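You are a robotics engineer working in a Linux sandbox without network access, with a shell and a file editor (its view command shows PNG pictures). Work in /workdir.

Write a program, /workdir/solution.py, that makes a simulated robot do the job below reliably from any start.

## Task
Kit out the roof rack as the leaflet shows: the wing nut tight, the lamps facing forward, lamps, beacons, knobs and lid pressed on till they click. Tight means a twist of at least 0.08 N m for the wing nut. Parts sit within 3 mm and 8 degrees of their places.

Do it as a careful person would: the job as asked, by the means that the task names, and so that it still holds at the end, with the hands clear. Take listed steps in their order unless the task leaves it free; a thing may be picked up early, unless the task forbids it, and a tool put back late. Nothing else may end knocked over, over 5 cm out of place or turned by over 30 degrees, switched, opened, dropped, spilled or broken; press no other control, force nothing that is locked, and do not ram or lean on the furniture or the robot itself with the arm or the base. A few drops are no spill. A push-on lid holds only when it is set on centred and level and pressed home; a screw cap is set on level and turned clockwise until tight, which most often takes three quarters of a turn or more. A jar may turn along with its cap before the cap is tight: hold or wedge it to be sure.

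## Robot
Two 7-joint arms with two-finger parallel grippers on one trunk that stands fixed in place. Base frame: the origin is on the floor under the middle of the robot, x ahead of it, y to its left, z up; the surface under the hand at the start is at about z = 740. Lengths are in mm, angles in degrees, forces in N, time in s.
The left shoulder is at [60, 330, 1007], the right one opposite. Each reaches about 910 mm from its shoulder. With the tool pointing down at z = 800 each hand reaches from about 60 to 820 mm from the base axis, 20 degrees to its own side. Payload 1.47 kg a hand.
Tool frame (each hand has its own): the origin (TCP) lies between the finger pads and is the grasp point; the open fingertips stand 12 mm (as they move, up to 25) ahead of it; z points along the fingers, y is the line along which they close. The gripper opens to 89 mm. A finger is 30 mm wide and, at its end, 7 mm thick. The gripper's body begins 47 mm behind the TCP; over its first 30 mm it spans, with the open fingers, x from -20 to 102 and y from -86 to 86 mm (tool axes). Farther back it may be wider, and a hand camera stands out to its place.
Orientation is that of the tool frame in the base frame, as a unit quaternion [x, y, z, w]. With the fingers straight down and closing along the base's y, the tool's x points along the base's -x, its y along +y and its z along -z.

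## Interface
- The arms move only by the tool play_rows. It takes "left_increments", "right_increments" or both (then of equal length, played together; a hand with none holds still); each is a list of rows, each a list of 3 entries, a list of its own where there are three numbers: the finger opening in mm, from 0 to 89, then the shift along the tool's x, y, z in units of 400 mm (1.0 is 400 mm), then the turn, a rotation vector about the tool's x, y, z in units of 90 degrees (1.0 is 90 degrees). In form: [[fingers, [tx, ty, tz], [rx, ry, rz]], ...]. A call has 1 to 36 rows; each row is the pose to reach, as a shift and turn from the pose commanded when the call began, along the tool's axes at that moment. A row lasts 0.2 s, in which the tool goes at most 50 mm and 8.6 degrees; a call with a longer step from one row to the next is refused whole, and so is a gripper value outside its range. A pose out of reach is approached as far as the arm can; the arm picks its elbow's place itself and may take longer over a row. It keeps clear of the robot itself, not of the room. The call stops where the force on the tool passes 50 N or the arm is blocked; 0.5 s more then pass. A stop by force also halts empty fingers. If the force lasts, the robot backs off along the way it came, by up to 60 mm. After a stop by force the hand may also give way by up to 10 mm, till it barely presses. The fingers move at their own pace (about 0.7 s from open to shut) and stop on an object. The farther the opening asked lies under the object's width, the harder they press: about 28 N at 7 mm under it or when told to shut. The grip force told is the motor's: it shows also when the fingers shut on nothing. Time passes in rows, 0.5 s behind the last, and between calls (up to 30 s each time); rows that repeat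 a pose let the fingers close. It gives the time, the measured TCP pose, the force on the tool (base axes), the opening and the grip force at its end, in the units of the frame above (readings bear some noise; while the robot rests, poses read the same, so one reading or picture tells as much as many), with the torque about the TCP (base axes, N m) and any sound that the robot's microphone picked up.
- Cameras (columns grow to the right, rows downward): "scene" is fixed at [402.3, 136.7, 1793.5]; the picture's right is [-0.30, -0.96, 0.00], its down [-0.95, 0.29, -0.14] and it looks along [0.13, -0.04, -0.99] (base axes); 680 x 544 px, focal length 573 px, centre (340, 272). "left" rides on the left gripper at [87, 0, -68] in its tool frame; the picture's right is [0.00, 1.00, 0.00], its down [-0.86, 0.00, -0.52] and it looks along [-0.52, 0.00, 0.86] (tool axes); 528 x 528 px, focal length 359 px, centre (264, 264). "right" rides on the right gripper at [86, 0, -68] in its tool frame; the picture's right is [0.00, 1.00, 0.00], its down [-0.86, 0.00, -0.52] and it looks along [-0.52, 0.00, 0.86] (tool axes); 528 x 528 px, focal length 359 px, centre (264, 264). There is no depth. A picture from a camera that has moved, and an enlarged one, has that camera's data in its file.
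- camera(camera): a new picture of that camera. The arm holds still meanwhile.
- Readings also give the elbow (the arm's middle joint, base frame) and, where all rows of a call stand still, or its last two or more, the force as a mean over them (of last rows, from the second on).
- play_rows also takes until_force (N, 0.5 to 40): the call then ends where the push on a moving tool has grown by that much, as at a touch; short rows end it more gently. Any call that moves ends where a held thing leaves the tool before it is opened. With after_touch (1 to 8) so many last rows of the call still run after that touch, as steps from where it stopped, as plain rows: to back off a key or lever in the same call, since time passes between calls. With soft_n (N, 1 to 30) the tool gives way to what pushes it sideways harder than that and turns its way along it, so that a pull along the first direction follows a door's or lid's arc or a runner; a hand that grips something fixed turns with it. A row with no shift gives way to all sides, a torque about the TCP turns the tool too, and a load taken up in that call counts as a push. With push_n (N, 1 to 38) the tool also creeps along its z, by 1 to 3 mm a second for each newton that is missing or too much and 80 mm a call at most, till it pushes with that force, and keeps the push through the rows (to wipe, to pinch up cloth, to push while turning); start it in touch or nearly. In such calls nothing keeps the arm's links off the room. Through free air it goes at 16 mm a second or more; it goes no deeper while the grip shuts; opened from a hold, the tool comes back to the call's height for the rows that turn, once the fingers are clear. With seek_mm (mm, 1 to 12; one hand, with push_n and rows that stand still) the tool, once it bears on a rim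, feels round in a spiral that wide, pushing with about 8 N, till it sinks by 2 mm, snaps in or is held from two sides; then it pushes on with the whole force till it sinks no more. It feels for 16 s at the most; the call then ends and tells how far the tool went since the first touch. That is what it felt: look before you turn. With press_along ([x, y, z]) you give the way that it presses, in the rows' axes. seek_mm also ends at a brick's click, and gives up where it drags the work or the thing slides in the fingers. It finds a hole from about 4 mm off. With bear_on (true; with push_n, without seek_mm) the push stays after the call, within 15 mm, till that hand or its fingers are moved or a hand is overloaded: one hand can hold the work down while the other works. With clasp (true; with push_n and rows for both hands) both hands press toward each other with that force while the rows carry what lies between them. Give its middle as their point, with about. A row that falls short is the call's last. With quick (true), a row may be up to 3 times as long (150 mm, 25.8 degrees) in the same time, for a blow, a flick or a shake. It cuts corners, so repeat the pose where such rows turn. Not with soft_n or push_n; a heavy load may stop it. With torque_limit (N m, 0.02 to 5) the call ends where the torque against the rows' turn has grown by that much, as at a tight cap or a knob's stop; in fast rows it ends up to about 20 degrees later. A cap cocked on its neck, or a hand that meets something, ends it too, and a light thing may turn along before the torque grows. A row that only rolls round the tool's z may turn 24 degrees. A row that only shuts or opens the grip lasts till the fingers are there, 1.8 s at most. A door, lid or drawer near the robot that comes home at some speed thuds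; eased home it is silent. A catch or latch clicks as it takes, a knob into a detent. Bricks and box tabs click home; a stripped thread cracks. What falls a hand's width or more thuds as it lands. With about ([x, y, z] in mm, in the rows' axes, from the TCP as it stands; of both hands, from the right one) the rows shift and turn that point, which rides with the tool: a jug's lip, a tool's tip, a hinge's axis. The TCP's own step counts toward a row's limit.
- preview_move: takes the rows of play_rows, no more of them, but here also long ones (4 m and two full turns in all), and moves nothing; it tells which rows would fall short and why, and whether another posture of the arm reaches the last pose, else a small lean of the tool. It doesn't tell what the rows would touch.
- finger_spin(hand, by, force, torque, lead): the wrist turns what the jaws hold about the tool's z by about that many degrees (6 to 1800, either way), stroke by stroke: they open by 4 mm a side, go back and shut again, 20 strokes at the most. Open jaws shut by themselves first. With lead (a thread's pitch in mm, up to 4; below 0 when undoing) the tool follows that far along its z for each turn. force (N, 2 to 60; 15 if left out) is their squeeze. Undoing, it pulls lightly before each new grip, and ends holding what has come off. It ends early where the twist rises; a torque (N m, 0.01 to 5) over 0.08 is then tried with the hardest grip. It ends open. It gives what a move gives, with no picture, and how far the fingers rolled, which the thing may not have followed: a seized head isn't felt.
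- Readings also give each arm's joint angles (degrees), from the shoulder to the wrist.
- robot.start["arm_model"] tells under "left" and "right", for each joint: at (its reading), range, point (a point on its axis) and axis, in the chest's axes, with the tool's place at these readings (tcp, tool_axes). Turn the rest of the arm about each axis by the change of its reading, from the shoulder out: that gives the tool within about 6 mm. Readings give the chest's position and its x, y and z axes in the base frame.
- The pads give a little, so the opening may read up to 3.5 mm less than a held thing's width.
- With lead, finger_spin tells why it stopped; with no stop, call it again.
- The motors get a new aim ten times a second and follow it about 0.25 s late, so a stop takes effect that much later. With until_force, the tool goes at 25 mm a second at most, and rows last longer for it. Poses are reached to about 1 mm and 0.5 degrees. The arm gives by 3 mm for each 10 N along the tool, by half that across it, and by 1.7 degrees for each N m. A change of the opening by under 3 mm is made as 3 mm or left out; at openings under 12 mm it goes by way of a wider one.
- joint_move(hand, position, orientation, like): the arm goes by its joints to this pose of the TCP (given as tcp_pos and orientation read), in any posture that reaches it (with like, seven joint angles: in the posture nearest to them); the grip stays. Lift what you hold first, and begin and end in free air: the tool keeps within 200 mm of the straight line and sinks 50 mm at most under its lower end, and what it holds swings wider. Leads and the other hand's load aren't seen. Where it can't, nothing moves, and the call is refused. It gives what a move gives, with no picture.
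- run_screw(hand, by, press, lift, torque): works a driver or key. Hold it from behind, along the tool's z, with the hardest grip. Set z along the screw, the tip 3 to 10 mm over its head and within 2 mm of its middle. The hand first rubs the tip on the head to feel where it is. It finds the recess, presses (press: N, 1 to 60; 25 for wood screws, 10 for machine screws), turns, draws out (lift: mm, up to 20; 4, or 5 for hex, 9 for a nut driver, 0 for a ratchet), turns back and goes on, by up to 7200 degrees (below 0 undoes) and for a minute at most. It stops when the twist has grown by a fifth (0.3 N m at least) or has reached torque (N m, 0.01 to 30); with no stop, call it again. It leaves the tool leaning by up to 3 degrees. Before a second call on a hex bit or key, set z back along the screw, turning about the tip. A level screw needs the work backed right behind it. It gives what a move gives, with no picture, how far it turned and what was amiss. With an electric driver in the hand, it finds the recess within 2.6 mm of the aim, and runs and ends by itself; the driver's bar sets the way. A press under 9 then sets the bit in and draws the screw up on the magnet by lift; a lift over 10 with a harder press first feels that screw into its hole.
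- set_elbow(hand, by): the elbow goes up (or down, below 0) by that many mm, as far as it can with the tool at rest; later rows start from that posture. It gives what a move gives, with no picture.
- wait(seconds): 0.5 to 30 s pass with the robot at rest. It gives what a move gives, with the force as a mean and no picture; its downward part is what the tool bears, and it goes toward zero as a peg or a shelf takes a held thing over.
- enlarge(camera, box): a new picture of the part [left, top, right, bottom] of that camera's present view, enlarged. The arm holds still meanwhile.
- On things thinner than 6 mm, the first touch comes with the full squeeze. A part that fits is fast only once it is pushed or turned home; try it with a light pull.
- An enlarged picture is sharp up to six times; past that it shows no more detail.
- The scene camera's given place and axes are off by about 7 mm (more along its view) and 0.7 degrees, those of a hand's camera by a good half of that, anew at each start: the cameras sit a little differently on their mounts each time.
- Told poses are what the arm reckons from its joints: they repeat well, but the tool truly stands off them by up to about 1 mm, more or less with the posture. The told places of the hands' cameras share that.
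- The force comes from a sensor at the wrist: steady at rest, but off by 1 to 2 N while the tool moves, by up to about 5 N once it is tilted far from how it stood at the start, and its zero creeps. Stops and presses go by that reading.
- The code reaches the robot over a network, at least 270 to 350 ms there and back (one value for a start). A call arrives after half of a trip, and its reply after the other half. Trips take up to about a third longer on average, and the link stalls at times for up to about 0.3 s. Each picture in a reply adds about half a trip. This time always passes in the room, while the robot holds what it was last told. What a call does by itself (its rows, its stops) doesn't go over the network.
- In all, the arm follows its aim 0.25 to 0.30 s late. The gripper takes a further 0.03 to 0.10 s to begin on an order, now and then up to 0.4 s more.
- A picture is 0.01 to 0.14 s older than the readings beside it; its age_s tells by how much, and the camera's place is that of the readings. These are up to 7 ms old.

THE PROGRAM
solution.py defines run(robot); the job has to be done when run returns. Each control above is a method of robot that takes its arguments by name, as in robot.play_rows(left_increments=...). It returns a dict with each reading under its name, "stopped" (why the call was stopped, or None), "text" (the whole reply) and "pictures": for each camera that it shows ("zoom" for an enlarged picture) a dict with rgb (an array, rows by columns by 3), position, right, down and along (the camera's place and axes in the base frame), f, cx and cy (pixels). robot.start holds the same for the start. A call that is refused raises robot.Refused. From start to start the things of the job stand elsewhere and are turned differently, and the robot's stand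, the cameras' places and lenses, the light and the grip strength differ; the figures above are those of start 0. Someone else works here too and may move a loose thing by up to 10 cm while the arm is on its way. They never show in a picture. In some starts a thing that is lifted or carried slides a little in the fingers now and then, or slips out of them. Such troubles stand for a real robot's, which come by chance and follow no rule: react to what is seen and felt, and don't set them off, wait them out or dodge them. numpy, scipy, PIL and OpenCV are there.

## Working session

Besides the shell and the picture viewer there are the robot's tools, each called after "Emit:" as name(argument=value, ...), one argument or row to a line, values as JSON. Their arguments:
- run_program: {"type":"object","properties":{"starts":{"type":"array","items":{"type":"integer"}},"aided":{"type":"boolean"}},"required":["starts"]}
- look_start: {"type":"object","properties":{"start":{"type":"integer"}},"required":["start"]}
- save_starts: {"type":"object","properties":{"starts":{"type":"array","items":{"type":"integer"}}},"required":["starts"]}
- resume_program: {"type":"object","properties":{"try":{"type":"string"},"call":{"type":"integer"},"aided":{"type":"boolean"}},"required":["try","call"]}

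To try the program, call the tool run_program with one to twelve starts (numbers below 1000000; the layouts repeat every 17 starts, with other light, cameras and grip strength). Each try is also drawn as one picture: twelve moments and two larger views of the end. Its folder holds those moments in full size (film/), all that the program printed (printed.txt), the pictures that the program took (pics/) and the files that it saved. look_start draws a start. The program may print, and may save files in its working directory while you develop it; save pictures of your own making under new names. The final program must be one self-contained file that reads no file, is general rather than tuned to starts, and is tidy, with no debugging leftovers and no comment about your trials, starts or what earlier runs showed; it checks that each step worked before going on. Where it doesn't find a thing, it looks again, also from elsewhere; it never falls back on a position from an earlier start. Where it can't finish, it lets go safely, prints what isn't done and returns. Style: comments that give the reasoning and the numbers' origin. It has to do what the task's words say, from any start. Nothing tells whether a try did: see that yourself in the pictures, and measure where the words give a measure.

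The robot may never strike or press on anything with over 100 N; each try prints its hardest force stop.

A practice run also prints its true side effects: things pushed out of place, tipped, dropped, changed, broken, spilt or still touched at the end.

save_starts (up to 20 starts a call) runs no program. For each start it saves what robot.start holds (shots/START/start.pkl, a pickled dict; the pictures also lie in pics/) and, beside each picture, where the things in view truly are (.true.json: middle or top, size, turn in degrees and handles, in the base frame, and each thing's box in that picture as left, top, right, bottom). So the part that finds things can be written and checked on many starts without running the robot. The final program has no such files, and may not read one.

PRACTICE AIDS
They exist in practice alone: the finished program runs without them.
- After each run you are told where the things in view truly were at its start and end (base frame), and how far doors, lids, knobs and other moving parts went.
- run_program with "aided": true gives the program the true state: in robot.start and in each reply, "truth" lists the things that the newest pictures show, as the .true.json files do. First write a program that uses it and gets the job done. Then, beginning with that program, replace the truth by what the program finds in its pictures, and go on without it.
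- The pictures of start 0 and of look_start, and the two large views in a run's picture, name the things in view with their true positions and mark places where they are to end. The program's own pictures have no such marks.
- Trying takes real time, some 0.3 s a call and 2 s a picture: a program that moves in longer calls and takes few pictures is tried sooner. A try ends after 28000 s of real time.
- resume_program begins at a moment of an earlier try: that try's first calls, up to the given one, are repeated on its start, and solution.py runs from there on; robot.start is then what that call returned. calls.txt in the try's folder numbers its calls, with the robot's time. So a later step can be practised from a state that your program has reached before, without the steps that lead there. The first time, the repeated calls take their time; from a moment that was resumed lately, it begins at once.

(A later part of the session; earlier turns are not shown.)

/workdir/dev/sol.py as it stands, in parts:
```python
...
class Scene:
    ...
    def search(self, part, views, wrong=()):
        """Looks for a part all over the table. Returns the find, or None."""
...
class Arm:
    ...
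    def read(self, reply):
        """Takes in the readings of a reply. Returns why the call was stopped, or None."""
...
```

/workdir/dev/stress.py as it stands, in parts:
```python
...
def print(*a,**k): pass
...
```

View /workdir/view/a.png

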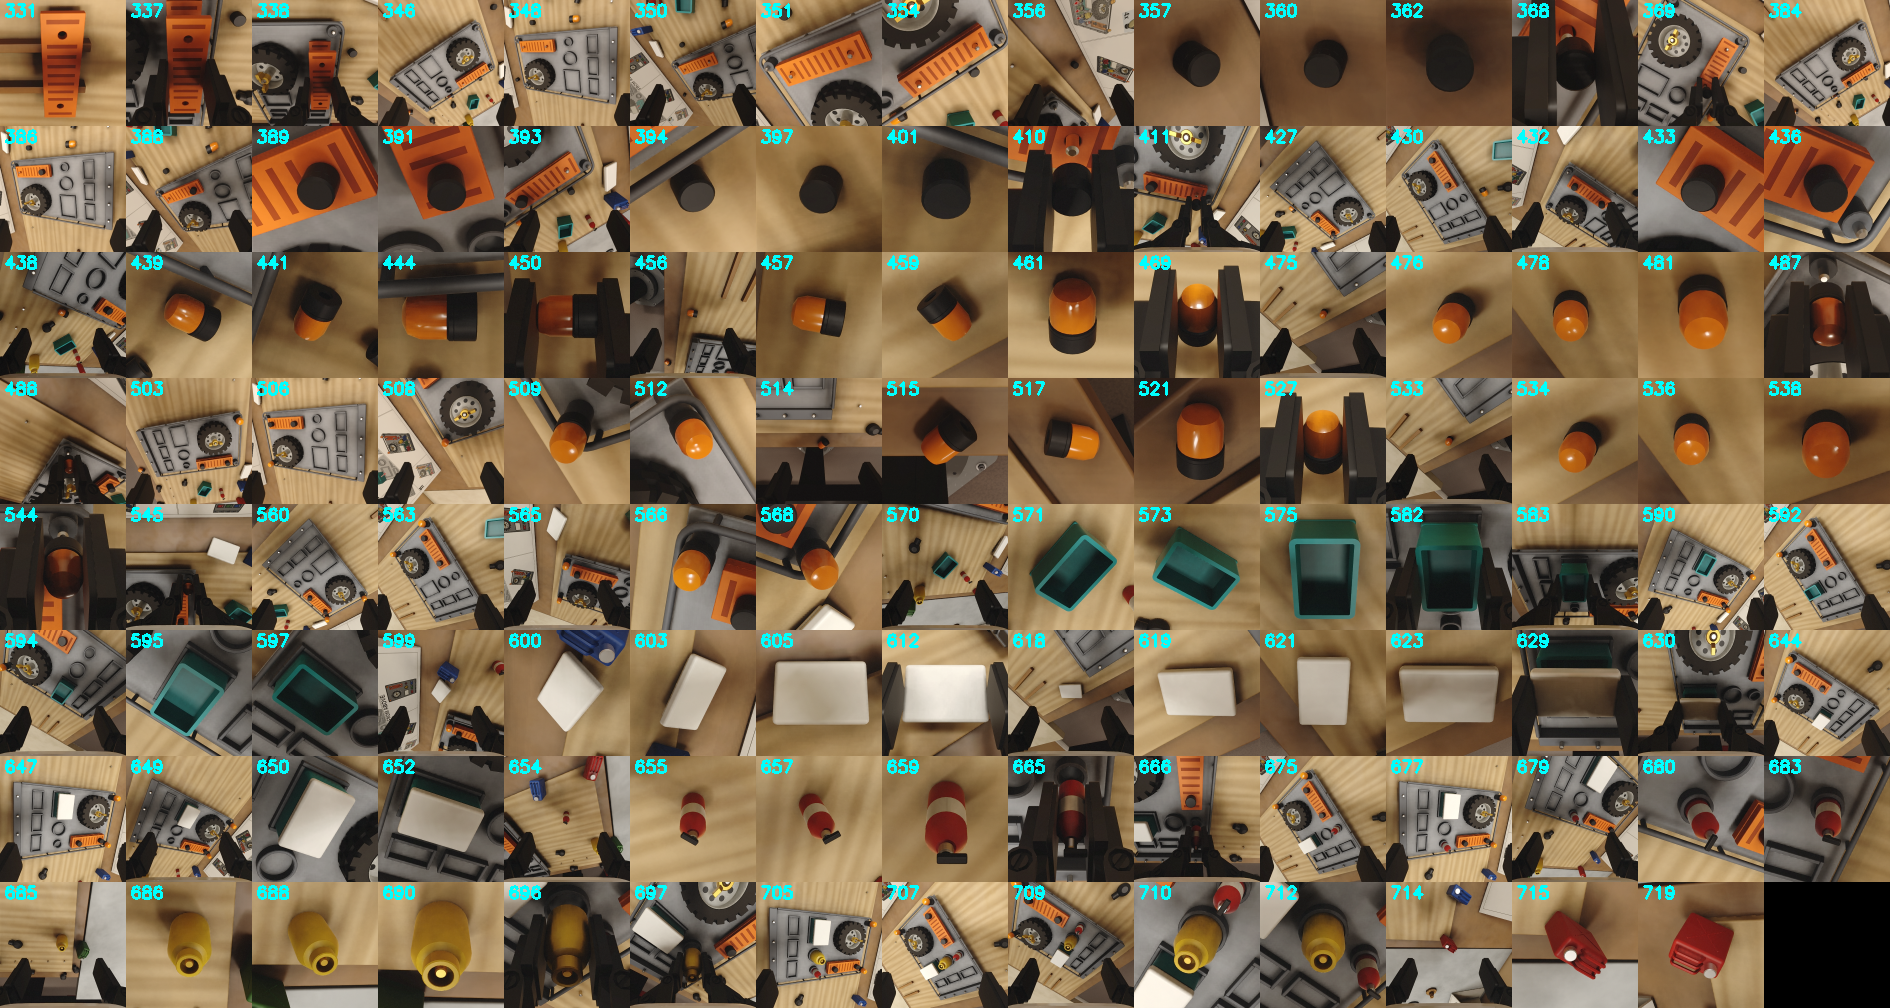

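View /workdir/view/b.png

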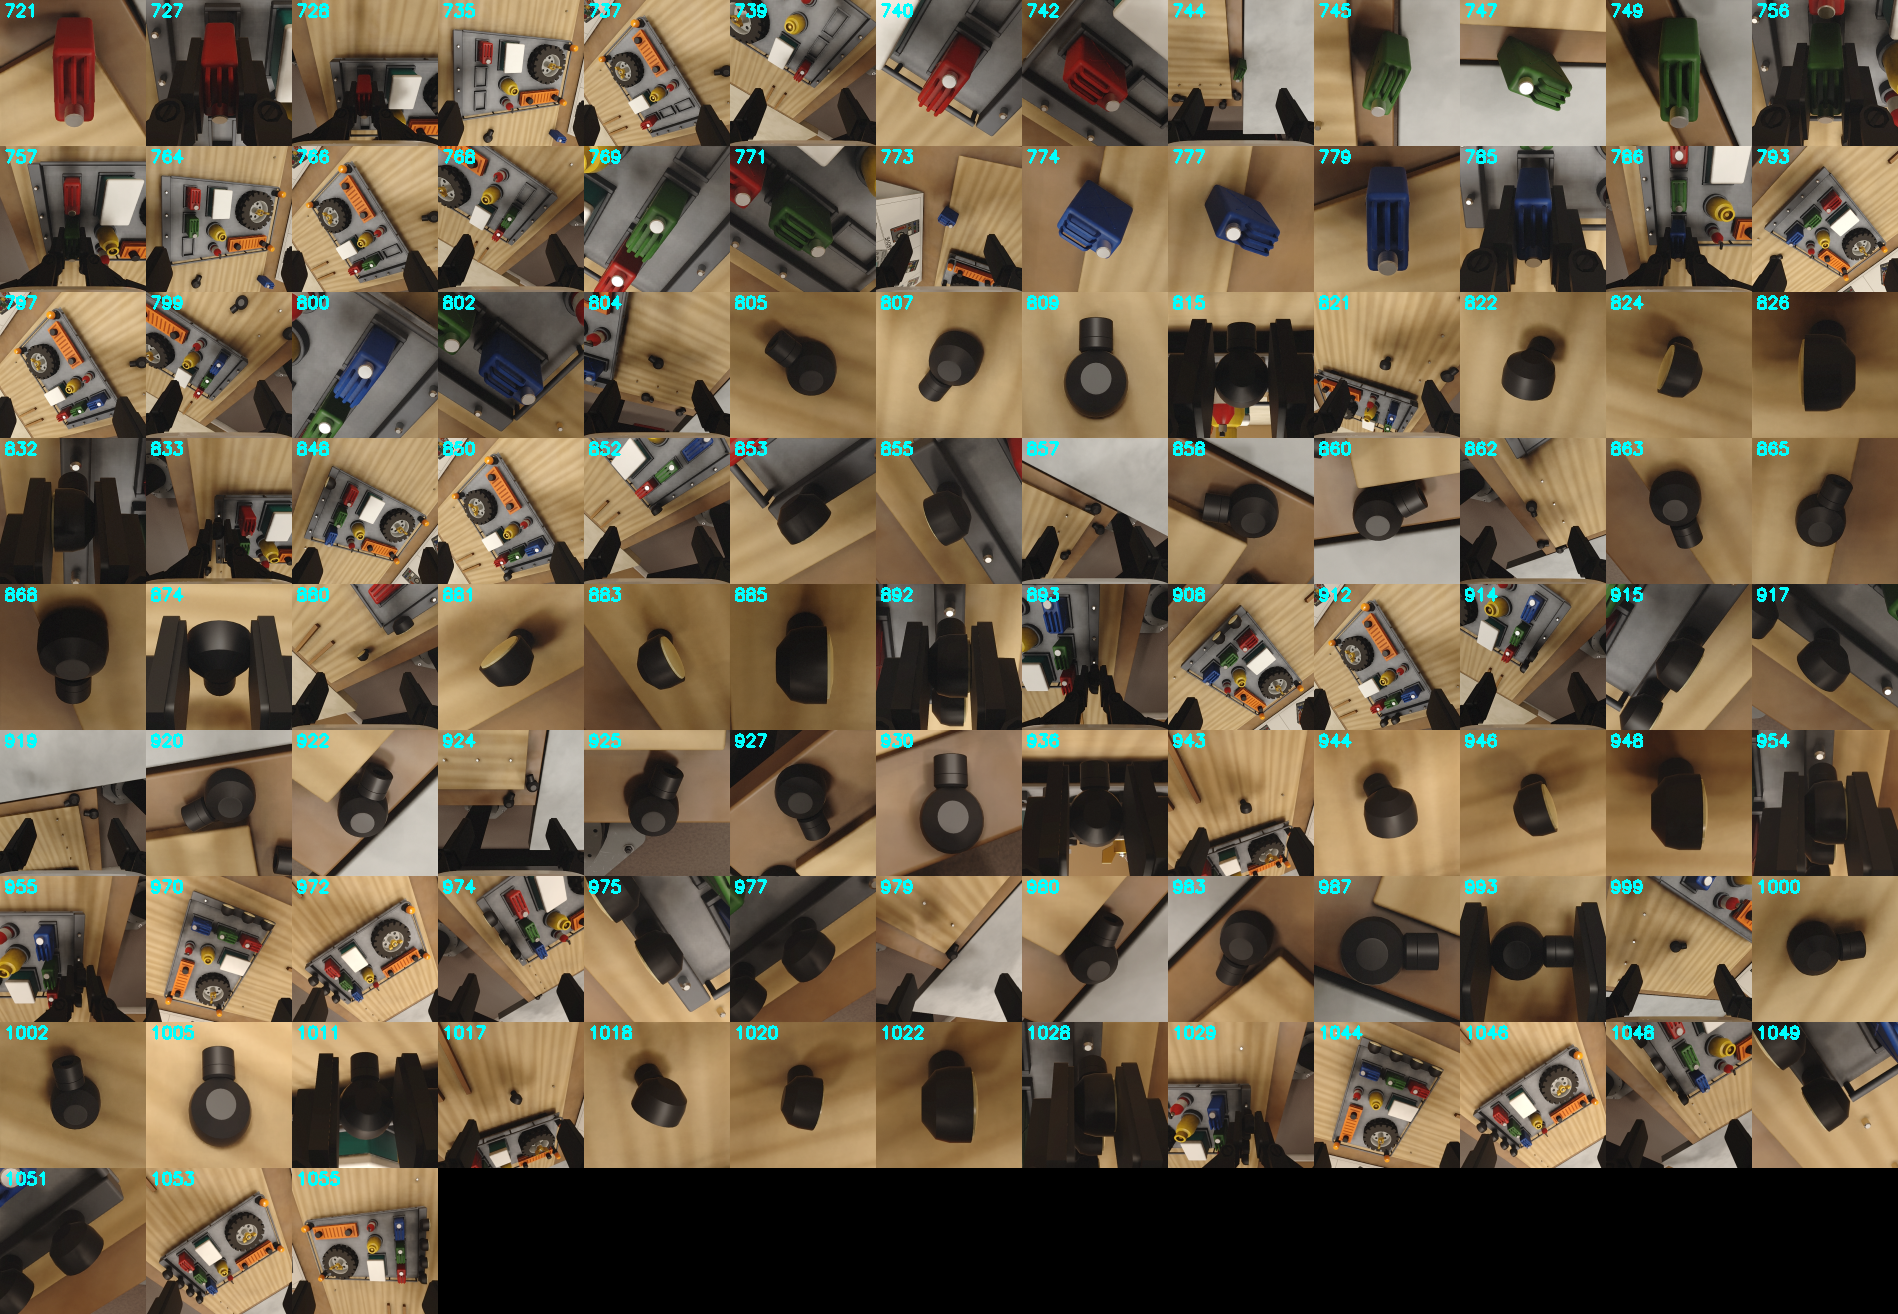

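```bash
cd /workdir; python - <<'E'
import re,glob,numpy as np
rows=[]
for f in sorted(glob.glob('runs/0[23]*/log.txt')):
    L=open(f).read().split('\n'); step=''
    for i,l in enumerate(L):
        if '=== STEP' in l: step=l.split('STEP')[1]
        m=re.search(r' F \[([^\]]*)\]',l)
        if m:
            F=np.array(m[1].split(),float)
            if np.linalg.norm(F)>27 or 'force on' in l or '50 N' in l: rows.append((np.linalg.norm(F),f.split('/')[1],step,l[:260]))
rows.sort(key=lambda r:-r[0]); print(len(rows))
for r in rows[:25]: print(round(r[0]),*r[1:])
E
grep -h -o -E "\] [a-z][^/]*$" runs/03[567]*/log.txt | sed 's/[0-9.]\+/N/g' | cut -c1-110 | sort | uniq -c | sort -rn | head -20
```

```text
943
31 031_start123  6 beacon #548 t1276 r432/58    . l [780.9  40.1 829.1] tilt [ 18.4 -10. ] gap 0.0 19.7 F [-1.1 -0.1 30.6] M [-0.11, 0.05, -0.03]  
31 033_start123  #406 t922 r25/1    . r [754.7 -79.6 824.4] tilt [9.9 5.3] gap 0.0 19.2 F [-0.6 -1.2 30.5] M [0.12, 0.02, -0.02]  
30 032_start123  #408 t932 r57/1    . r [756.2 -78.5 824.2] tilt [9.6 5. ] gap 0.0 19.5 F [-0.3 -0.5 29.9] M [0.06, -0.04, -0.02]  
30 031_start123  #406 t922 r33/1    . r [756.1 -79.8 824.3] tilt [9.6 5.1] gap 0.0 18.9 F [-0.2 -0.5 29.7] M [0.09, 0.03, -0.02]  
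30 032_start123  #407 t927 r48/1    . r [756.2 -78.5 824.2] tilt [9.6 5. ] gap 0.0 19.7 F [ 0.  -0.2 29.7] M [0.04, -0.02, -0.03]  
6 037_start134  18 lamp #890 t2027 r3301/266    . l [ 508.1 -190.3  776. ] tilt [51.9 -0.3] gap 21.8 27.1 F [ 1.3 -3.   5.5] M [0.21, 0.76, 0.5] stopped in row 10 (left hand): the force on the tool changed by as much as was asked 
4 035_start129  17 lamp #904 t2010 r2767/253    . r [435.1 -48.4 840.4] tilt [0.2 0.1] gap 0.0 22.1 F [-3.2  1.9  0.3] M [-0.31, -0.47, 0.0] stopped in row 5 (right hand): the force on the tool changed by as much as was asked 
4 035_start129  15 lamp #755 t1689 r2427/219    . r [584.9 130.4 778.9] tilt [19.1 -0.2] gap 31.7 22.7 F [-2.3  2.4  1.1] M [-0.25, -0.31, -0.09] stopped in row 9 (right hand): the force on the tool changed by as much as was asked 
3 035_start129  17 lamp #879 t1963 r2715/250    . r [ 540.2 -190.1  781.7] tilt [-32.3   0.1] gap 21.6 21.7 F [-2.7  2.1  0.2] M [-0.19, -0.3, 0.19] stopped in row 9 (right hand): the force on the tool changed by as much as was asked 
3 023_start121  10 extinguisher #522 t1131 r2146/119    . l [530.6 -87.7 811.5] tilt [ 0.  -0.3] gap 14.7 22.3 F [-0.1 -3.2 -1. ] M [0.06, 0.0, -0.02] stopped in row 5 (left hand): the force on the tool changed by as much as was asked 
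3 023_start121  6 beacon #347 t773 r1329/83    . l [598.1 185.4 778.8] tilt [  0.  -50.5] gap 15.5 25.1 F [ 2.7 -0.7  1.8] M [0.21, 0.18, -0.36] stopped in row 7 (left hand): the force on the tool changed by as much as was asked 
3 035_start129  17 lamp #898 t1997 r2751/253    . r [435.3 -48.4 827.8] tilt [-0.1  0.7] gap 15.7 19.2 F [-2.7  1.9  0.2] M [-0.27, -0.39, 0.0] stopped in row 4 (right hand): the force on the tool changed by as much as was asked 
3 035_start129  9 lid #533 t1182 r1780/141    . r [532.   12.3 820.2] tilt [-0.8 -0.2] gap 55.3 21.5 F [-1.9  2.2  1.2] M [-0.31, -0.34, 0.02] stopped in row 7 (right hand): the force on the tool changed by as much as was asked 
3 023_start121  7 beacon #397 t875 r1541/93    . l [598.2 187.7 775.1] tilt [ -0.  -50.7] gap 15.5 25.2 F [ 2.6 -0.9  1.5] M [0.2, 0.17, -0.37] stopped in row 8 (left hand): the force on the tool changed by as much as was asked 
3 023_start120  1 wing nut #87 t209 r325/47    . l [623.9 186.  778.6] tilt [  0.  -53.1] gap 31.9 19.2 F [-3.   0.6 -0.6] M [-0.14, -0.17, 0.46] stopped in row 10 (left hand): the force on the tool changed by as much as was asked 
3 023_start125  10 extinguisher #563 t1252 r2446/210    . l [ 496.2 -215.2  778.2] tilt [50.8 -0.2] gap 14.7 18.2 F [-2.3 -0.1  2.1] M [-0.03, -0.03, -0.02] stopped in row 9 (left hand): the force on the tool changed by as much as was asked 
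3 023_start125  6 beacon #381 t819 r1411/94    . l [ 485.9 -194.7  776.1] tilt [53.  -0.1] gap 15.5 20.2 F [-2.6  0.5  1.4] M [-0.03, -0.05, -0.09] stopped in row 11 (left hand): the force on the tool changed by as much as was asked 
3 023_start125  7 beacon #434 t938 r1668/106    . l [ 485.8 -195.   776.1] tilt [53.1  0.2] gap 16.0 23.1 F [-2.6  0.1  1.2] M [-0.02, -0.11, -0.06] stopped in row 10 (left hand): the force on the tool changed by as much as was asked 
3 037_start134  6 beacon #384 t884 r1299/88    . l [592.6 152.6 776.9] tilt [ -0.4 -52.7] gap 15.6 21.6 F [-0.3 -0.9  2.7] M [0.35, -0.01, 0.1] stopped in row 9 (left hand): the force on the tool changed by as much as was asked 
3 035_start129  11 gas bottle #595 t1320 r1960/164    . r [587.3 119.6 783.3] tilt [ 6.5 10.9] gap 27.5 21.9 F [-1.8  2.1  0.6] M [-0.31, -0.27, -0.08] stopped in row 12 (right hand): the force on the tool changed by as much as was asked 
3 023_start120  17 lamp #711 t1425 r2809/165    . l [593.6 152.9 778.2] tilt [ -0.4 -49.9] gap 21.6 20.5 F [-2.5  0.8 -0.8] M [-0.25, -0.19, 0.35] stopped in row 10 (left hand): the force on the tool changed by as much as was asked 
3 035_start129  14 blue can #728 t1621 r2349/198    . r [477.  -79.7 807.9] tilt [-0.1 -1.2] gap 16.7 21.6 F [-1.9  1.8  0.7] M [-0.24, -0.4, 0.04] stopped in row 7 (right hand): the force on the tool changed by as much as was asked 
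3 037_start147  10 extinguisher #774 t1845 r3021/515    . l [ 490.2 -204.7  776. ] tilt [52.6  0. ] gap 14.7 19.1 F [-2.  -1.2  1.3] M [0.07, -0.16, 0.14] stopped in row 10 (left hand): the force on the tool changed by as much as was asked 
3 023_start120  6 beacon #332 t683 r1199/79    . l [593.8 149.2 776.1] tilt [ -0.2 -53. ] gap 15.7 19.8 F [-2.4  0.6 -1. ] M [-0.28, -0.16, 0.37] stopped in row 10 (left hand): the force on the tool changed by as much as was asked 
3 037_start135  18 lamp #933 t2131 r3278/290    . l [592.8 255.5 775.7] tilt [  0.4 -52.1] gap 21.1 22.3 F [1.  1.4 2. ] M [0.08, 0.07, -0.12] stopped in row 10 (left hand): the force on the tool changed by as much as was asked 
    110 ] tilt N yaw N cN eN  
    109 ] tilt N yaw -N cN eN  
     86 ] tilt [N N] gap N N F [-N  N -N] M [-N, -N, -N]  
     85 ] tilt [N -N] gap N N F [-N -N  N] M [N, -N, N]  
     81 ] tilt [-N  N] gap N N F [ N  N -N] M [-N, N, N]  
     76 ] tilt [N N] gap N N F [-N -N  N] M [N, -N, N]  
     75 ] tilt [N N] gap N N F [ N  N -N] M [-N, N, -N]  
     73 ] tilt [N  N] gap N N F [-N  N -N] M [-N, -N, -N]  
     73 ] tilt [ N -N] gap N N F [-N -N  N] M [N, -N, N]  
     72 ] tilt [N -N] gap N N F [-N -N -N] M [N, -N, N]  
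     71 ] tilt [-N  N] gap N N F [ N -N -N] M [N, N, N]  
     69 ] tilt [-N -N] gap N N F [ N  N -N] M [-N, N, -N]  
     67 ] tilt [ N -N] gap N N F [ N  N -N] M [-N, N, -N]  
     65 ] tilt [N N] gap N N F [ N  N -N] M [-N, N, N]  
     65 ] tilt [N -N] gap N N F [ N  N -N] M [-N, N, -N]  
     65 ] tilt [N  N] gap N N F [-N -N -N] M [N, -N, N]  
     64 ] tilt [ N -N] gap N N F [-N  N  N] M [-N, -N, N]  
     61 ] tilt [N N] gap N N F [-N  N  N] M [-N, -N, -N]  
     59 ] tilt [N N] gap N N F [ N -N -N] M [N, N, N]  
     58 ] tilt [N -N] gap N N F [-N  N -N] M [-N, -N, -N]  
```

```bash
cd /workdir; ls; cmp solution.py dev/final_042.py && echo same; wc -l solution.py src/*.py; cat build.sh; cat dev/hooks.py
```

```text
build.sh
dev
pics
runs
shots
solution.py
src
start0
view
same
  2303 solution.py
   207 src/a_geometry.py
   202 src/b_models.py
   175 src/c_vision.py
   289 src/d_scene.py
   222 src/e_finder.py
   325 src/f_arm.py
   266 src/g_planner.py
   226 src/h_eyes.py
   425 src/i_job.py
  4640 total
#!/bin/bash
cd /workdir; cat src/*.py > dev/sol.py; grep -v '# DEV$' dev/sol.py > dev/final.py
# dev hooks, exec'd into the solution's namespace by solution.py
import pickle, sys, os, time, re
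np.set_printoptions(precision=2,suppress=True,linewidth=200)
LOGF=None; CALLS=[0]; NV=[0]; T0=time.time(); NOW=[0]
def six(T): return np.r_[T[:3,3],rotation_vector(T)]
def tidy(x):
    return round(float(x),2) if isinstance(x,(float,np.floating)) else type(x)(map(tidy,x)) if type(x) in (tuple,list) else x
def note(*a):
    global LOGF
    if LOGF is None: LOGF=open('log.txt','a',buffering=1)
    print(f'#{CALLS[0]} t{NOW[0]:.0f} r{time.time()-T0:.0f}/{time.process_time():.0f}',*map(tidy,a),file=LOGF)
def trace(arm,reply):
    NOW[0]=reply['t']
    extra=[l for l in reply['text'].split('\n') if l and not re.match(r"\s*(left_|right_|chest|t: |left joints|right joints|stopped)",l)]
    note('   .',arm.side[0],arm.tool[:3,3].round(1),'tilt',(arm.tool[:2,2]*57.3).round(1),'gap',arm.gap,reply[arm.side+'_gripper_force'],*(['J',np.degrees(arm.joints).round().astype(int)] if VERBOSE else []),'F',arm.force,'M',np.round(arm.torque,3).tolist(),(reply['stopped'] or '').split('; the commanded')[0],' / '.join(extra)[:400])
def keep(arm,view,picture):
    NV[0]+=1; view.n=NV[0]; view.call=CALLS[0]
    os.makedirs('v',exist_ok=True)
    meta={k:v for k,v in picture.items() if k!='rgb'}
    pickle.dump(dict(meta=meta,png=cv2.imencode('.png',picture['rgb'])[1],gap=arm.gap,side=arm.side,mount=arm.lens.mount,grey=arm.lens.grey,offset=arm.lens.offset,truth=TRUTH[0],load=arm.load and (JOB[0].scene.parts.index(arm.load[0]),*arm.load[1:]),state=JOB[0].scene and scene_state(JOB[0].scene)),open(f'v/{CALLS[0]:04d}.pkl','wb'))
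TRUTH=[None]; VERBOSE=False
def overlay(view,items,gamma=.6):
    im=(255*(view.rgb[...,::-1]/255.)**gamma).astype('u1').copy()
    for shape,T,c in items:
        C=inverse(view.pose)@T
        for u,v in view.project(moved(C,shape.points[shape.showing(inverse(C)[:3,3])]))-.5:
            if abs(u)<5000 and abs(v)<5000: cv2.circle(im,(int(u*16),int(v*16)),24,c,-1,cv2.LINE_AA,4)
    return im
def show(tag,part,views,found,before=None):
    os.makedirs('o',exist_ok=True); sh=part.kind.shape
    d=''
    if found is not None and before is not None:
        ax=pose(views[0].tool[:3,:3] if tag=='held' else np.eye(3),moved(before,sh.middle)); d=six(inverse(ax)@found.pose@inverse(before)@ax)
    tr=''
    if found is not None and TRUTH[0]:
        t=min(TRUTH[0],key=lambda t:np.linalg.norm(moved(found.pose,sh.middle)-t.get('centre',[0,0,0]))); tr=(t['name'],(moved(found.pose,sh.middle)-t['centre']).round(1).tolist(),t.get('tilt'),t.get('yaw'))
    note(tag,part.kind.name,[v.call for v in views],'none' if found is None else f'{moved(found.pose,sh.middle)} tilt {angle_between(found.pose[:3,2],Z):.1f} yaw {np.degrees(np.arctan2(found.pose[1,0],found.pose[0,0])):.0f} c{found.colour:.2f} e{found.edges:.2f}',d,tr)
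    for v in views:
        im=cv2.resize(overlay(v,([(sh,before,(0,0,255))] if before is not None else [])+([(sh,found.pose,(0,255,0))] if found is not None else [])),(352,352),interpolation=cv2.INTER_AREA)
        cv2.putText(im,f'{v.call} {tag}',(4,16),0,.55,(255,255,0),2); cv2.imwrite(f'o/{v.call:04d}_{tag}.jpg',im)
    sc=JOB[0].scene if JOB[0] else None
    if sc: pickle.dump(dict(tag=tag,part=sc.parts.index(part),views=[v.call for v in views],before=before,found=found and tuple(found),state=scene_state(sc)),open(f'v/{CALLS[0]:04d}_{tag}.pkl','wb'))
JOB=[None]
def scene_state(sc): return dict(rack=sc.rack,station=sc.station,leaflet=sc.leaflet,parts=[{k:(STEPS.index(v) if k=='step' and v else v) for k,v in p.__dict__.items() if k!='kind'} for p in sc.parts])
def scene_from(st):
    sc=Scene(st.get('station',st['rack']),None); sc.leaflet=st['leaflet']
    for p,d in zip(sc.parts,st['parts']): p.__dict__.update(d); p.step=None if p.step is None else STEPS[p.step]
    sc.move_rack(st['rack'])
    return sc
class Proxy:
    def __init__(s,r): s._r=r; s.start=r.start; s.Refused=r.Refused
    def __getattr__(s,n):
        f=getattr(s._r,n)
        def g(**k):
            CALLS[0]+=1
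            r=f(**k)
            if r.get('truth'): TRUTH[0]=r['truth']
            return r
        return g
def checkpoint(job,name=None):
    sc=job.scene; name=name or str(CALLS[0])
    if not os.path.exists('cp_start.pkl'): pickle.dump(START[0],open('cp_start.pkl','wb'))
    st=dict(calls=CALLS[0],done={STEPS.index(k):sc.parts.index(p) for k,p in job.done.items()},scene=scene_state(sc),working=job.arms.index(job.eyes.working),
        arms=[dict({k:v for k,v in a.__dict__.items() if k not in('robot','chain','lens','load','heard')},mount=a.lens.mount,grey=a.lens.grey,offset=a.lens.offset,load=a.load and (sc.parts.index(a.load[0]),*a.load[1:])) for a in job.arms])
    pickle.dump(st,open(f'cp_{name}.pkl','wb'))
START=[None]
def begin(robot,cp=None):
    r=Proxy(robot)
    if cp is None:
        START[0]={k:v for k,v in robot.start.items()}; job=Job(r)
    else:
        st=pickle.load(open(cp,'rb')); st['start']=st.get('start') or pickle.load(open(os.path.dirname(cp)+'/cp_start.pkl','rb')); CALLS[0]=st['calls']; r.start=START[0]=st['start']; job=Job(r)
        job.eyes.scene=scene_from(st['scene']); job.eyes.working=job.arms[st['working']]; job.done={STEPS[k]:job.scene.parts[p] for k,p in st.get('done',{}).items()}
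        for a,d in zip(job.arms,st['arms']):
            a.lens.mount,a.lens.grey,a.lens.offset,l=d.pop('mount'),d.pop('grey'),d.pop('offset',np.zeros(3)),d.pop('load'); a.__dict__.update(d); a.load=l and Load(job.scene.parts[l[0]],*l[1:])
        for k,p in job.done.items(): p.step=k
    JOB[0]=job
    return job
def troubled(t):
    import traceback
    note('TROUBLE',t if isinstance(t,Stuck) else 'CRASH '+traceback.format_exc())
def steps(job,ks):
    for k in ks: note('=== STEP',k,STEPS[k].kind.name); job.do(STEPS[k])
    checkpoint(job)
def full(robot,run=globals().get('run')):
    START[0]=dict(robot.start); run(Proxy(robot)); note('=== END',len(JOB[0].done)); checkpoint(JOB[0],'end')
```

```bash
cd /workdir; ls runs/043_start161; cat runs/043_start161/printed.txt; wc -l runs/043_start161/calls.txt; head -30 runs/043_start161/calls.txt
```

```text
calls.txt
film
film.png
pics
printed.txt
solution.py
Trouble with the wing nut: the wing nut is no longer where it was.
The rack is kitted out.
991 runs/043_start161/calls.txt
1 0.2 s camera
2 0.7 s camera
3 6.7 s play_rows
4 7.7 s play_rows
5 13.2 s play_rows
6 14.3 s play_rows
7 14.6 s camera
8 17.1 s play_rows
9 17.4 s camera
10 20.3 s play_rows
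11 20.6 s camera
12 23.9 s play_rows
13 24.2 s camera
14 27.4 s play_rows
15 27.8 s camera
16 32.6 s play_rows
17 32.9 s camera
18 41.1 s play_rows
19 41.4 s camera
20 47.6 s play_rows
21 47.9 s camera
22 49.9 s play_rows
23 54.5 s play_rows
24 56.3 s play_rows
25 60.7 s play_rows
26 63.4 s play_rows
27 63.8 s camera
28 66.2 s play_rows
29 66.6 s camera
30 69.5 s play_rows
```

Emit:
run_program(
  starts=[165,166,167,168],
)

```text
start 165: the program ran to its end; ended at 2301 s after 1052 calls; force stops 0; side effects: none; picture: runs/044_start165/film.png
truly, at the start (base frame, mm): model jerry can middle [796.0, -2.0, 757.0], turned -162.0 degrees; model jerry can middle [456.0, 140.0, 772.0], turned 22.0 degrees; model jerry can middle [732.0, -266.0, 772.0], turned 160.0 degrees; model cooler middle [434.0, -83.0, 760.0], turned -102.0 degrees; model gas bottle middle [571.0, -196.0, 772.0], turned 121.0 degrees; model fire extinguisher middle [505.0, -167.0, 772.0], turned 158.0 degrees; spare wheel middle [662.0, 334.0, 762.0], turned -82.0 degrees; sand ladder middle [547.0, 295.0, 762.0], turned -90.0 degrees; sand ladder middle [547.0, 233.0, 762.0], turned -90.0 degrees; cooler lid middle [703.0, -185.0, 755.0], turned 3.0 degrees; wing nut middle [709.0, 124.0, 755.0], turned -2.0 degrees; ladder knob middle [529.0, 130.0, 755.0], turned -129.0 degrees; ladder knob middle [771.0, 192.0, 755.0], turned -85.0 degrees; beacon middle [763.0, 289.0, 757.0], turned 100.0 degrees; beacon middle [503.0, -116.0, 758.0], turned -47.0 degrees; spot lamp middle [576.0, -293.0, 752.0], turned -15.0 degrees
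truly, at the end (base frame, mm): model jerry can middle [528.0, 70.0, 792.0], turned -90.0 degrees; model jerry can middle [528.0, 20.0, 792.0], turned -90.0 degrees; model jerry can middle [528.0, -30.0, 792.0], turned -90.0 degrees; model cooler middle [582.0, 62.0, 782.0], turned 90.0 degrees; model gas bottle middle [582.0, 2.0, 792.0], turned -174.0 degrees; model fire extinguisher middle [582.0, -38.0, 792.0], turned -89.0 degrees; spare wheel middle [672.0, 47.0, 784.0], turned 111.0 degrees; sand ladder middle [668.0, -32.0, 786.0], turned -90.0 degrees; sand ladder middle [668.0, -32.0, 780.0], turned -90.0 degrees; cooler lid middle [582.0, 62.0, 797.0], turned 90.0 degrees; wing nut middle [672.0, 47.0, 807.0], turned 0.0 degrees; ladder knob middle [703.0, -31.0, 796.0], turned 131.0 degrees; ladder knob middle [631.0, -32.0, 796.0], turned -113.0 degrees; beacon middle [732.0, 89.0, 794.0], turned 7.0 degrees; beacon middle [732.0, -47.0, 794.0], turned -34.0 degrees; spot lamp middle [486.0, 1.0, 799.0], turned -91.0 degrees
The rack is kitted out.

start 166: the program ran to its end; ended at 2247 s after 998 calls; force stops 0; side effects: none; picture: runs/044_start166/film.png
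truly, at the start (base frame, mm): model jerry can middle [465.0, -232.0, 772.0], turned 60.0 degrees; model jerry can middle [801.0, -2.0, 763.0], turned 35.0 degrees; model jerry can middle [498.0, -353.0, 763.0], turned 156.0 degrees; model cooler middle [645.0, -270.0, 762.0], turned -136.0 degrees; model gas bottle middle [747.0, -185.0, 772.0], turned 83.0 degrees; model fire extinguisher middle [509.0, -280.0, 772.0], turned -173.0 degrees; spare wheel middle [681.0, 174.0, 764.0], turned 162.0 degrees; sand ladder middle [547.0, 245.0, 762.0], turned -90.0 degrees; sand ladder middle [547.0, 183.0, 762.0], turned -90.0 degrees; cooler lid middle [566.0, -233.0, 755.0], turned 101.0 degrees; wing nut middle [794.0, 75.0, 746.0], turned 10.0 degrees; ladder knob middle [535.0, 137.0, 755.0], turned -2.0 degrees; ladder knob middle [547.0, 282.0, 747.0], turned -168.0 degrees; beacon middle [414.0, 193.0, 748.0], turned 146.0 degrees; beacon middle [582.0, 97.0, 757.0], turned -24.0 degrees; spot lamp middle [766.0, -269.0, 757.0], turned 60.0 degrees
truly, at the end (base frame, mm): model jerry can middle [528.0, 21.0, 792.0], turned -91.0 degrees; model jerry can middle [527.0, -29.0, 792.0], turned -90.0 degrees; model jerry can middle [527.0, -79.0, 792.0], turned -90.0 degrees; model cooler middle [582.0, 12.0, 782.0], turned -90.0 degrees; model gas bottle middle [581.0, -48.0, 792.0], turned -33.0 degrees; model fire extinguisher middle [580.0, -88.0, 792.0], turned -91.0 degrees; spare wheel middle [671.0, -3.0, 784.0], turned 40.0 degrees; sand ladder middle [666.0, -83.0, 786.0], turned 90.0 degrees; sand ladder middle [665.0, -82.0, 780.0], turned 90.0 degrees; cooler lid middle [582.0, 12.0, 798.0], turned 90.0 degrees; wing nut middle [671.0, -3.0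, 807.0], turned 0.0 degrees; ladder knob middle [702.0, -83.0, 796.0], turned 24.0 degrees; ladder knob middle [630.0, -82.0, 796.0], turned -76.0 degrees; beacon middle [731.0, -99.0, 794.0], turned 138.0 degrees; beacon middle [732.0, 37.0, 794.0], turned 139.0 degrees; spot lamp middle [486.0, 28.0, 799.0], turned -90.0 degrees
The rack is kitted out.

start 167: the program ran to its end; ended at 2319 s after 1070 calls; force stops 0; side effects: none; picture: runs/044_start167/film.png
truly, at the start (base frame, mm): model jerry can middle [606.0, -270.0, 772.0], turned 90.0 degrees; model jerry can middle [799.0, -188.0, 757.0], turned -1.0 degrees; model jerry can middle [585.0, -315.0, 748.0], turned 37.0 degrees; model cooler middle [706.0, -283.0, 762.0], turned -87.0 degrees; model gas bottle middle [539.0, -198.0, 772.0], turned 36.0 degrees; model fire extinguisher middle [568.0, -94.0, 772.0], turned -15.0 degrees; spare wheel middle [750.0, 286.0, 764.0], turned -46.0 degrees; sand ladder middle [547.0, 295.0, 762.0], turned -90.0 degrees; sand ladder middle [547.0, 233.0, 762.0], turned -90.0 degrees; cooler lid middle [440.0, -187.0, 754.0], turned 121.0 degrees; wing nut middle [777.0, 103.0, 753.0], turned 47.0 degrees; ladder knob middle [455.0, 217.0, 755.0], turned -98.0 degrees; ladder knob middle [720.0, 148.0, 755.0], turned -41.0 degrees; beacon middle [734.0, -91.0, 757.0], turned -178.0 degrees; beacon middle [469.0, 155.0, 757.0], turned -4.0 degrees; spot lamp middle [591.0, 152.0, 757.0], turned -80.0 degrees
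truly, at the end (base frame, mm): model jerry can middle [528.0, 71.0, 792.0], turned -90.0 degrees; model jerry can middle [527.0, 20.0, 792.0], turned -90.0 degrees; model jerry can middle [528.0, -29.0, 792.0], turned -90.0 degrees; model cooler middle [582.0, 62.0, 782.0], turned -90.0 degrees; model gas bottle middle [582.0, 2.0, 792.0], turned -34.0 degrees; model fire extinguisher middle [582.0, -37.0, 792.0], turned -89.0 degrees; spare wheel middle [672.0, 48.0, 784.0], turned -28.0 degrees; sand ladder middle [667.0, -32.0, 780.0], turned -90.0 degrees; sand ladder middle [667.0, -31.0, 786.0], turned -89.0 degrees; cooler lid middle [582.0, 62.0, 798.0], turned 90.0 degrees; wing nut middle [672.0, 48.0, 807.0], turned 0.0 degrees; ladder knob middle [703.0, -31.0, 796.0], turned -87.0 degrees; ladder knob middle [631.0, -31.0, 796.0], turned -128.0 degrees; beacon middle [732.0, 89.0, 794.0], turned -16.0 degrees; beacon middle [732.0, -47.0, 794.0], turned 179.0 degrees; spot lamp middle [486.0, 1.0, 799.0], turned -90.0 degrees
The rack is kitted out.

start 168: the program ran to its end; ended at 2023 s after 946 calls; force stops 0; side effects: none; picture: runs/044_start168/film.png
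truly, at the start (base frame, mm): model jerry can middle [675.0, -246.0, 772.0], turned -174.0 degrees; model jerry can middle [387.0, -352.0, 763.0], turned 180.0 degrees; model jerry can middle [527.0, -269.0, 772.0], turned 99.0 degrees; model cooler middle [735.0, -191.0, 758.0], turned -82.0 degrees; model gas bottle middle [739.0, -11.0, 763.0], turned 57.0 degrees; model fire extinguisher middle [704.0, -309.0, 772.0], turned 5.0 degrees; spare wheel middle [628.0, 245.0, 764.0], turned -107.0 degrees; sand ladder middle [497.0, 245.0, 762.0], turned -90.0 degrees; sand ladder middle [497.0, 183.0, 762.0], turned -90.0 degrees; cooler lid middle [540.0, -331.0, 755.0], turned 158.0 degrees; wing nut middle [598.0, -183.0, 755.0], turned -70.0 degrees; ladder knob middle [370.0, 168.0, 746.0], turned -98.0 degrees; ladder knob middle [420.0, 150.0, 755.0], turned -42.0 degrees; beacon middle [481.0, 92.0, 757.0], turned -179.0 degrees; beacon middle [402.0, 266.0, 757.0], turned -153.0 degrees; spot lamp middle [399.0, 5.0, 757.0], turned 111.0 degrees
truly, at the end (base frame, mm): model jerry can middle [478.0, 20.0, 792.0], turned -90.0 degrees; model jerry can middle [478.0, -29.0, 792.0], turned -90.0 degrees; model jerry can middle [477.0, -80.0, 792.0], turned -90.0 degrees; model cooler middle [531.0, 12.0, 782.0], turned -90.0 degrees; model gas bottle middle [532.0, -48.0, 792.0], turned -61.0 degrees; model fire extinguisher middle [531.0, -87.0, 792.0], turned -90.0 degrees; spare wheel middle [622.0, -3.0, 784.0], turned -45.0 degrees; sand ladder middle [617.0, -81.0, 786.0], turned -90.0 degrees; sand ladder middle [617.0, -81.0, 780.0], turned -90.0 degrees; cooler lid middle [531.0, 12.0, 797.0], turned -90.0 degrees; wing nut middle [622.0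, -3.0, 807.0], turned 0.0 degrees; ladder knob middle [652.0, -82.0, 796.0], turned -32.0 degrees; ladder knob middle [580.0, -82.0, 796.0], turned -64.0 degrees; beacon middle [682.0, 38.0, 794.0], turned 12.0 degrees; beacon middle [681.0, -98.0, 794.0], turned 89.0 degrees; spot lamp middle [435.0, -86.0, 799.0], turned -90.0 degrees
Trouble with the cooler: the cooler is no longer where it was.
The rack is kitted out.
```

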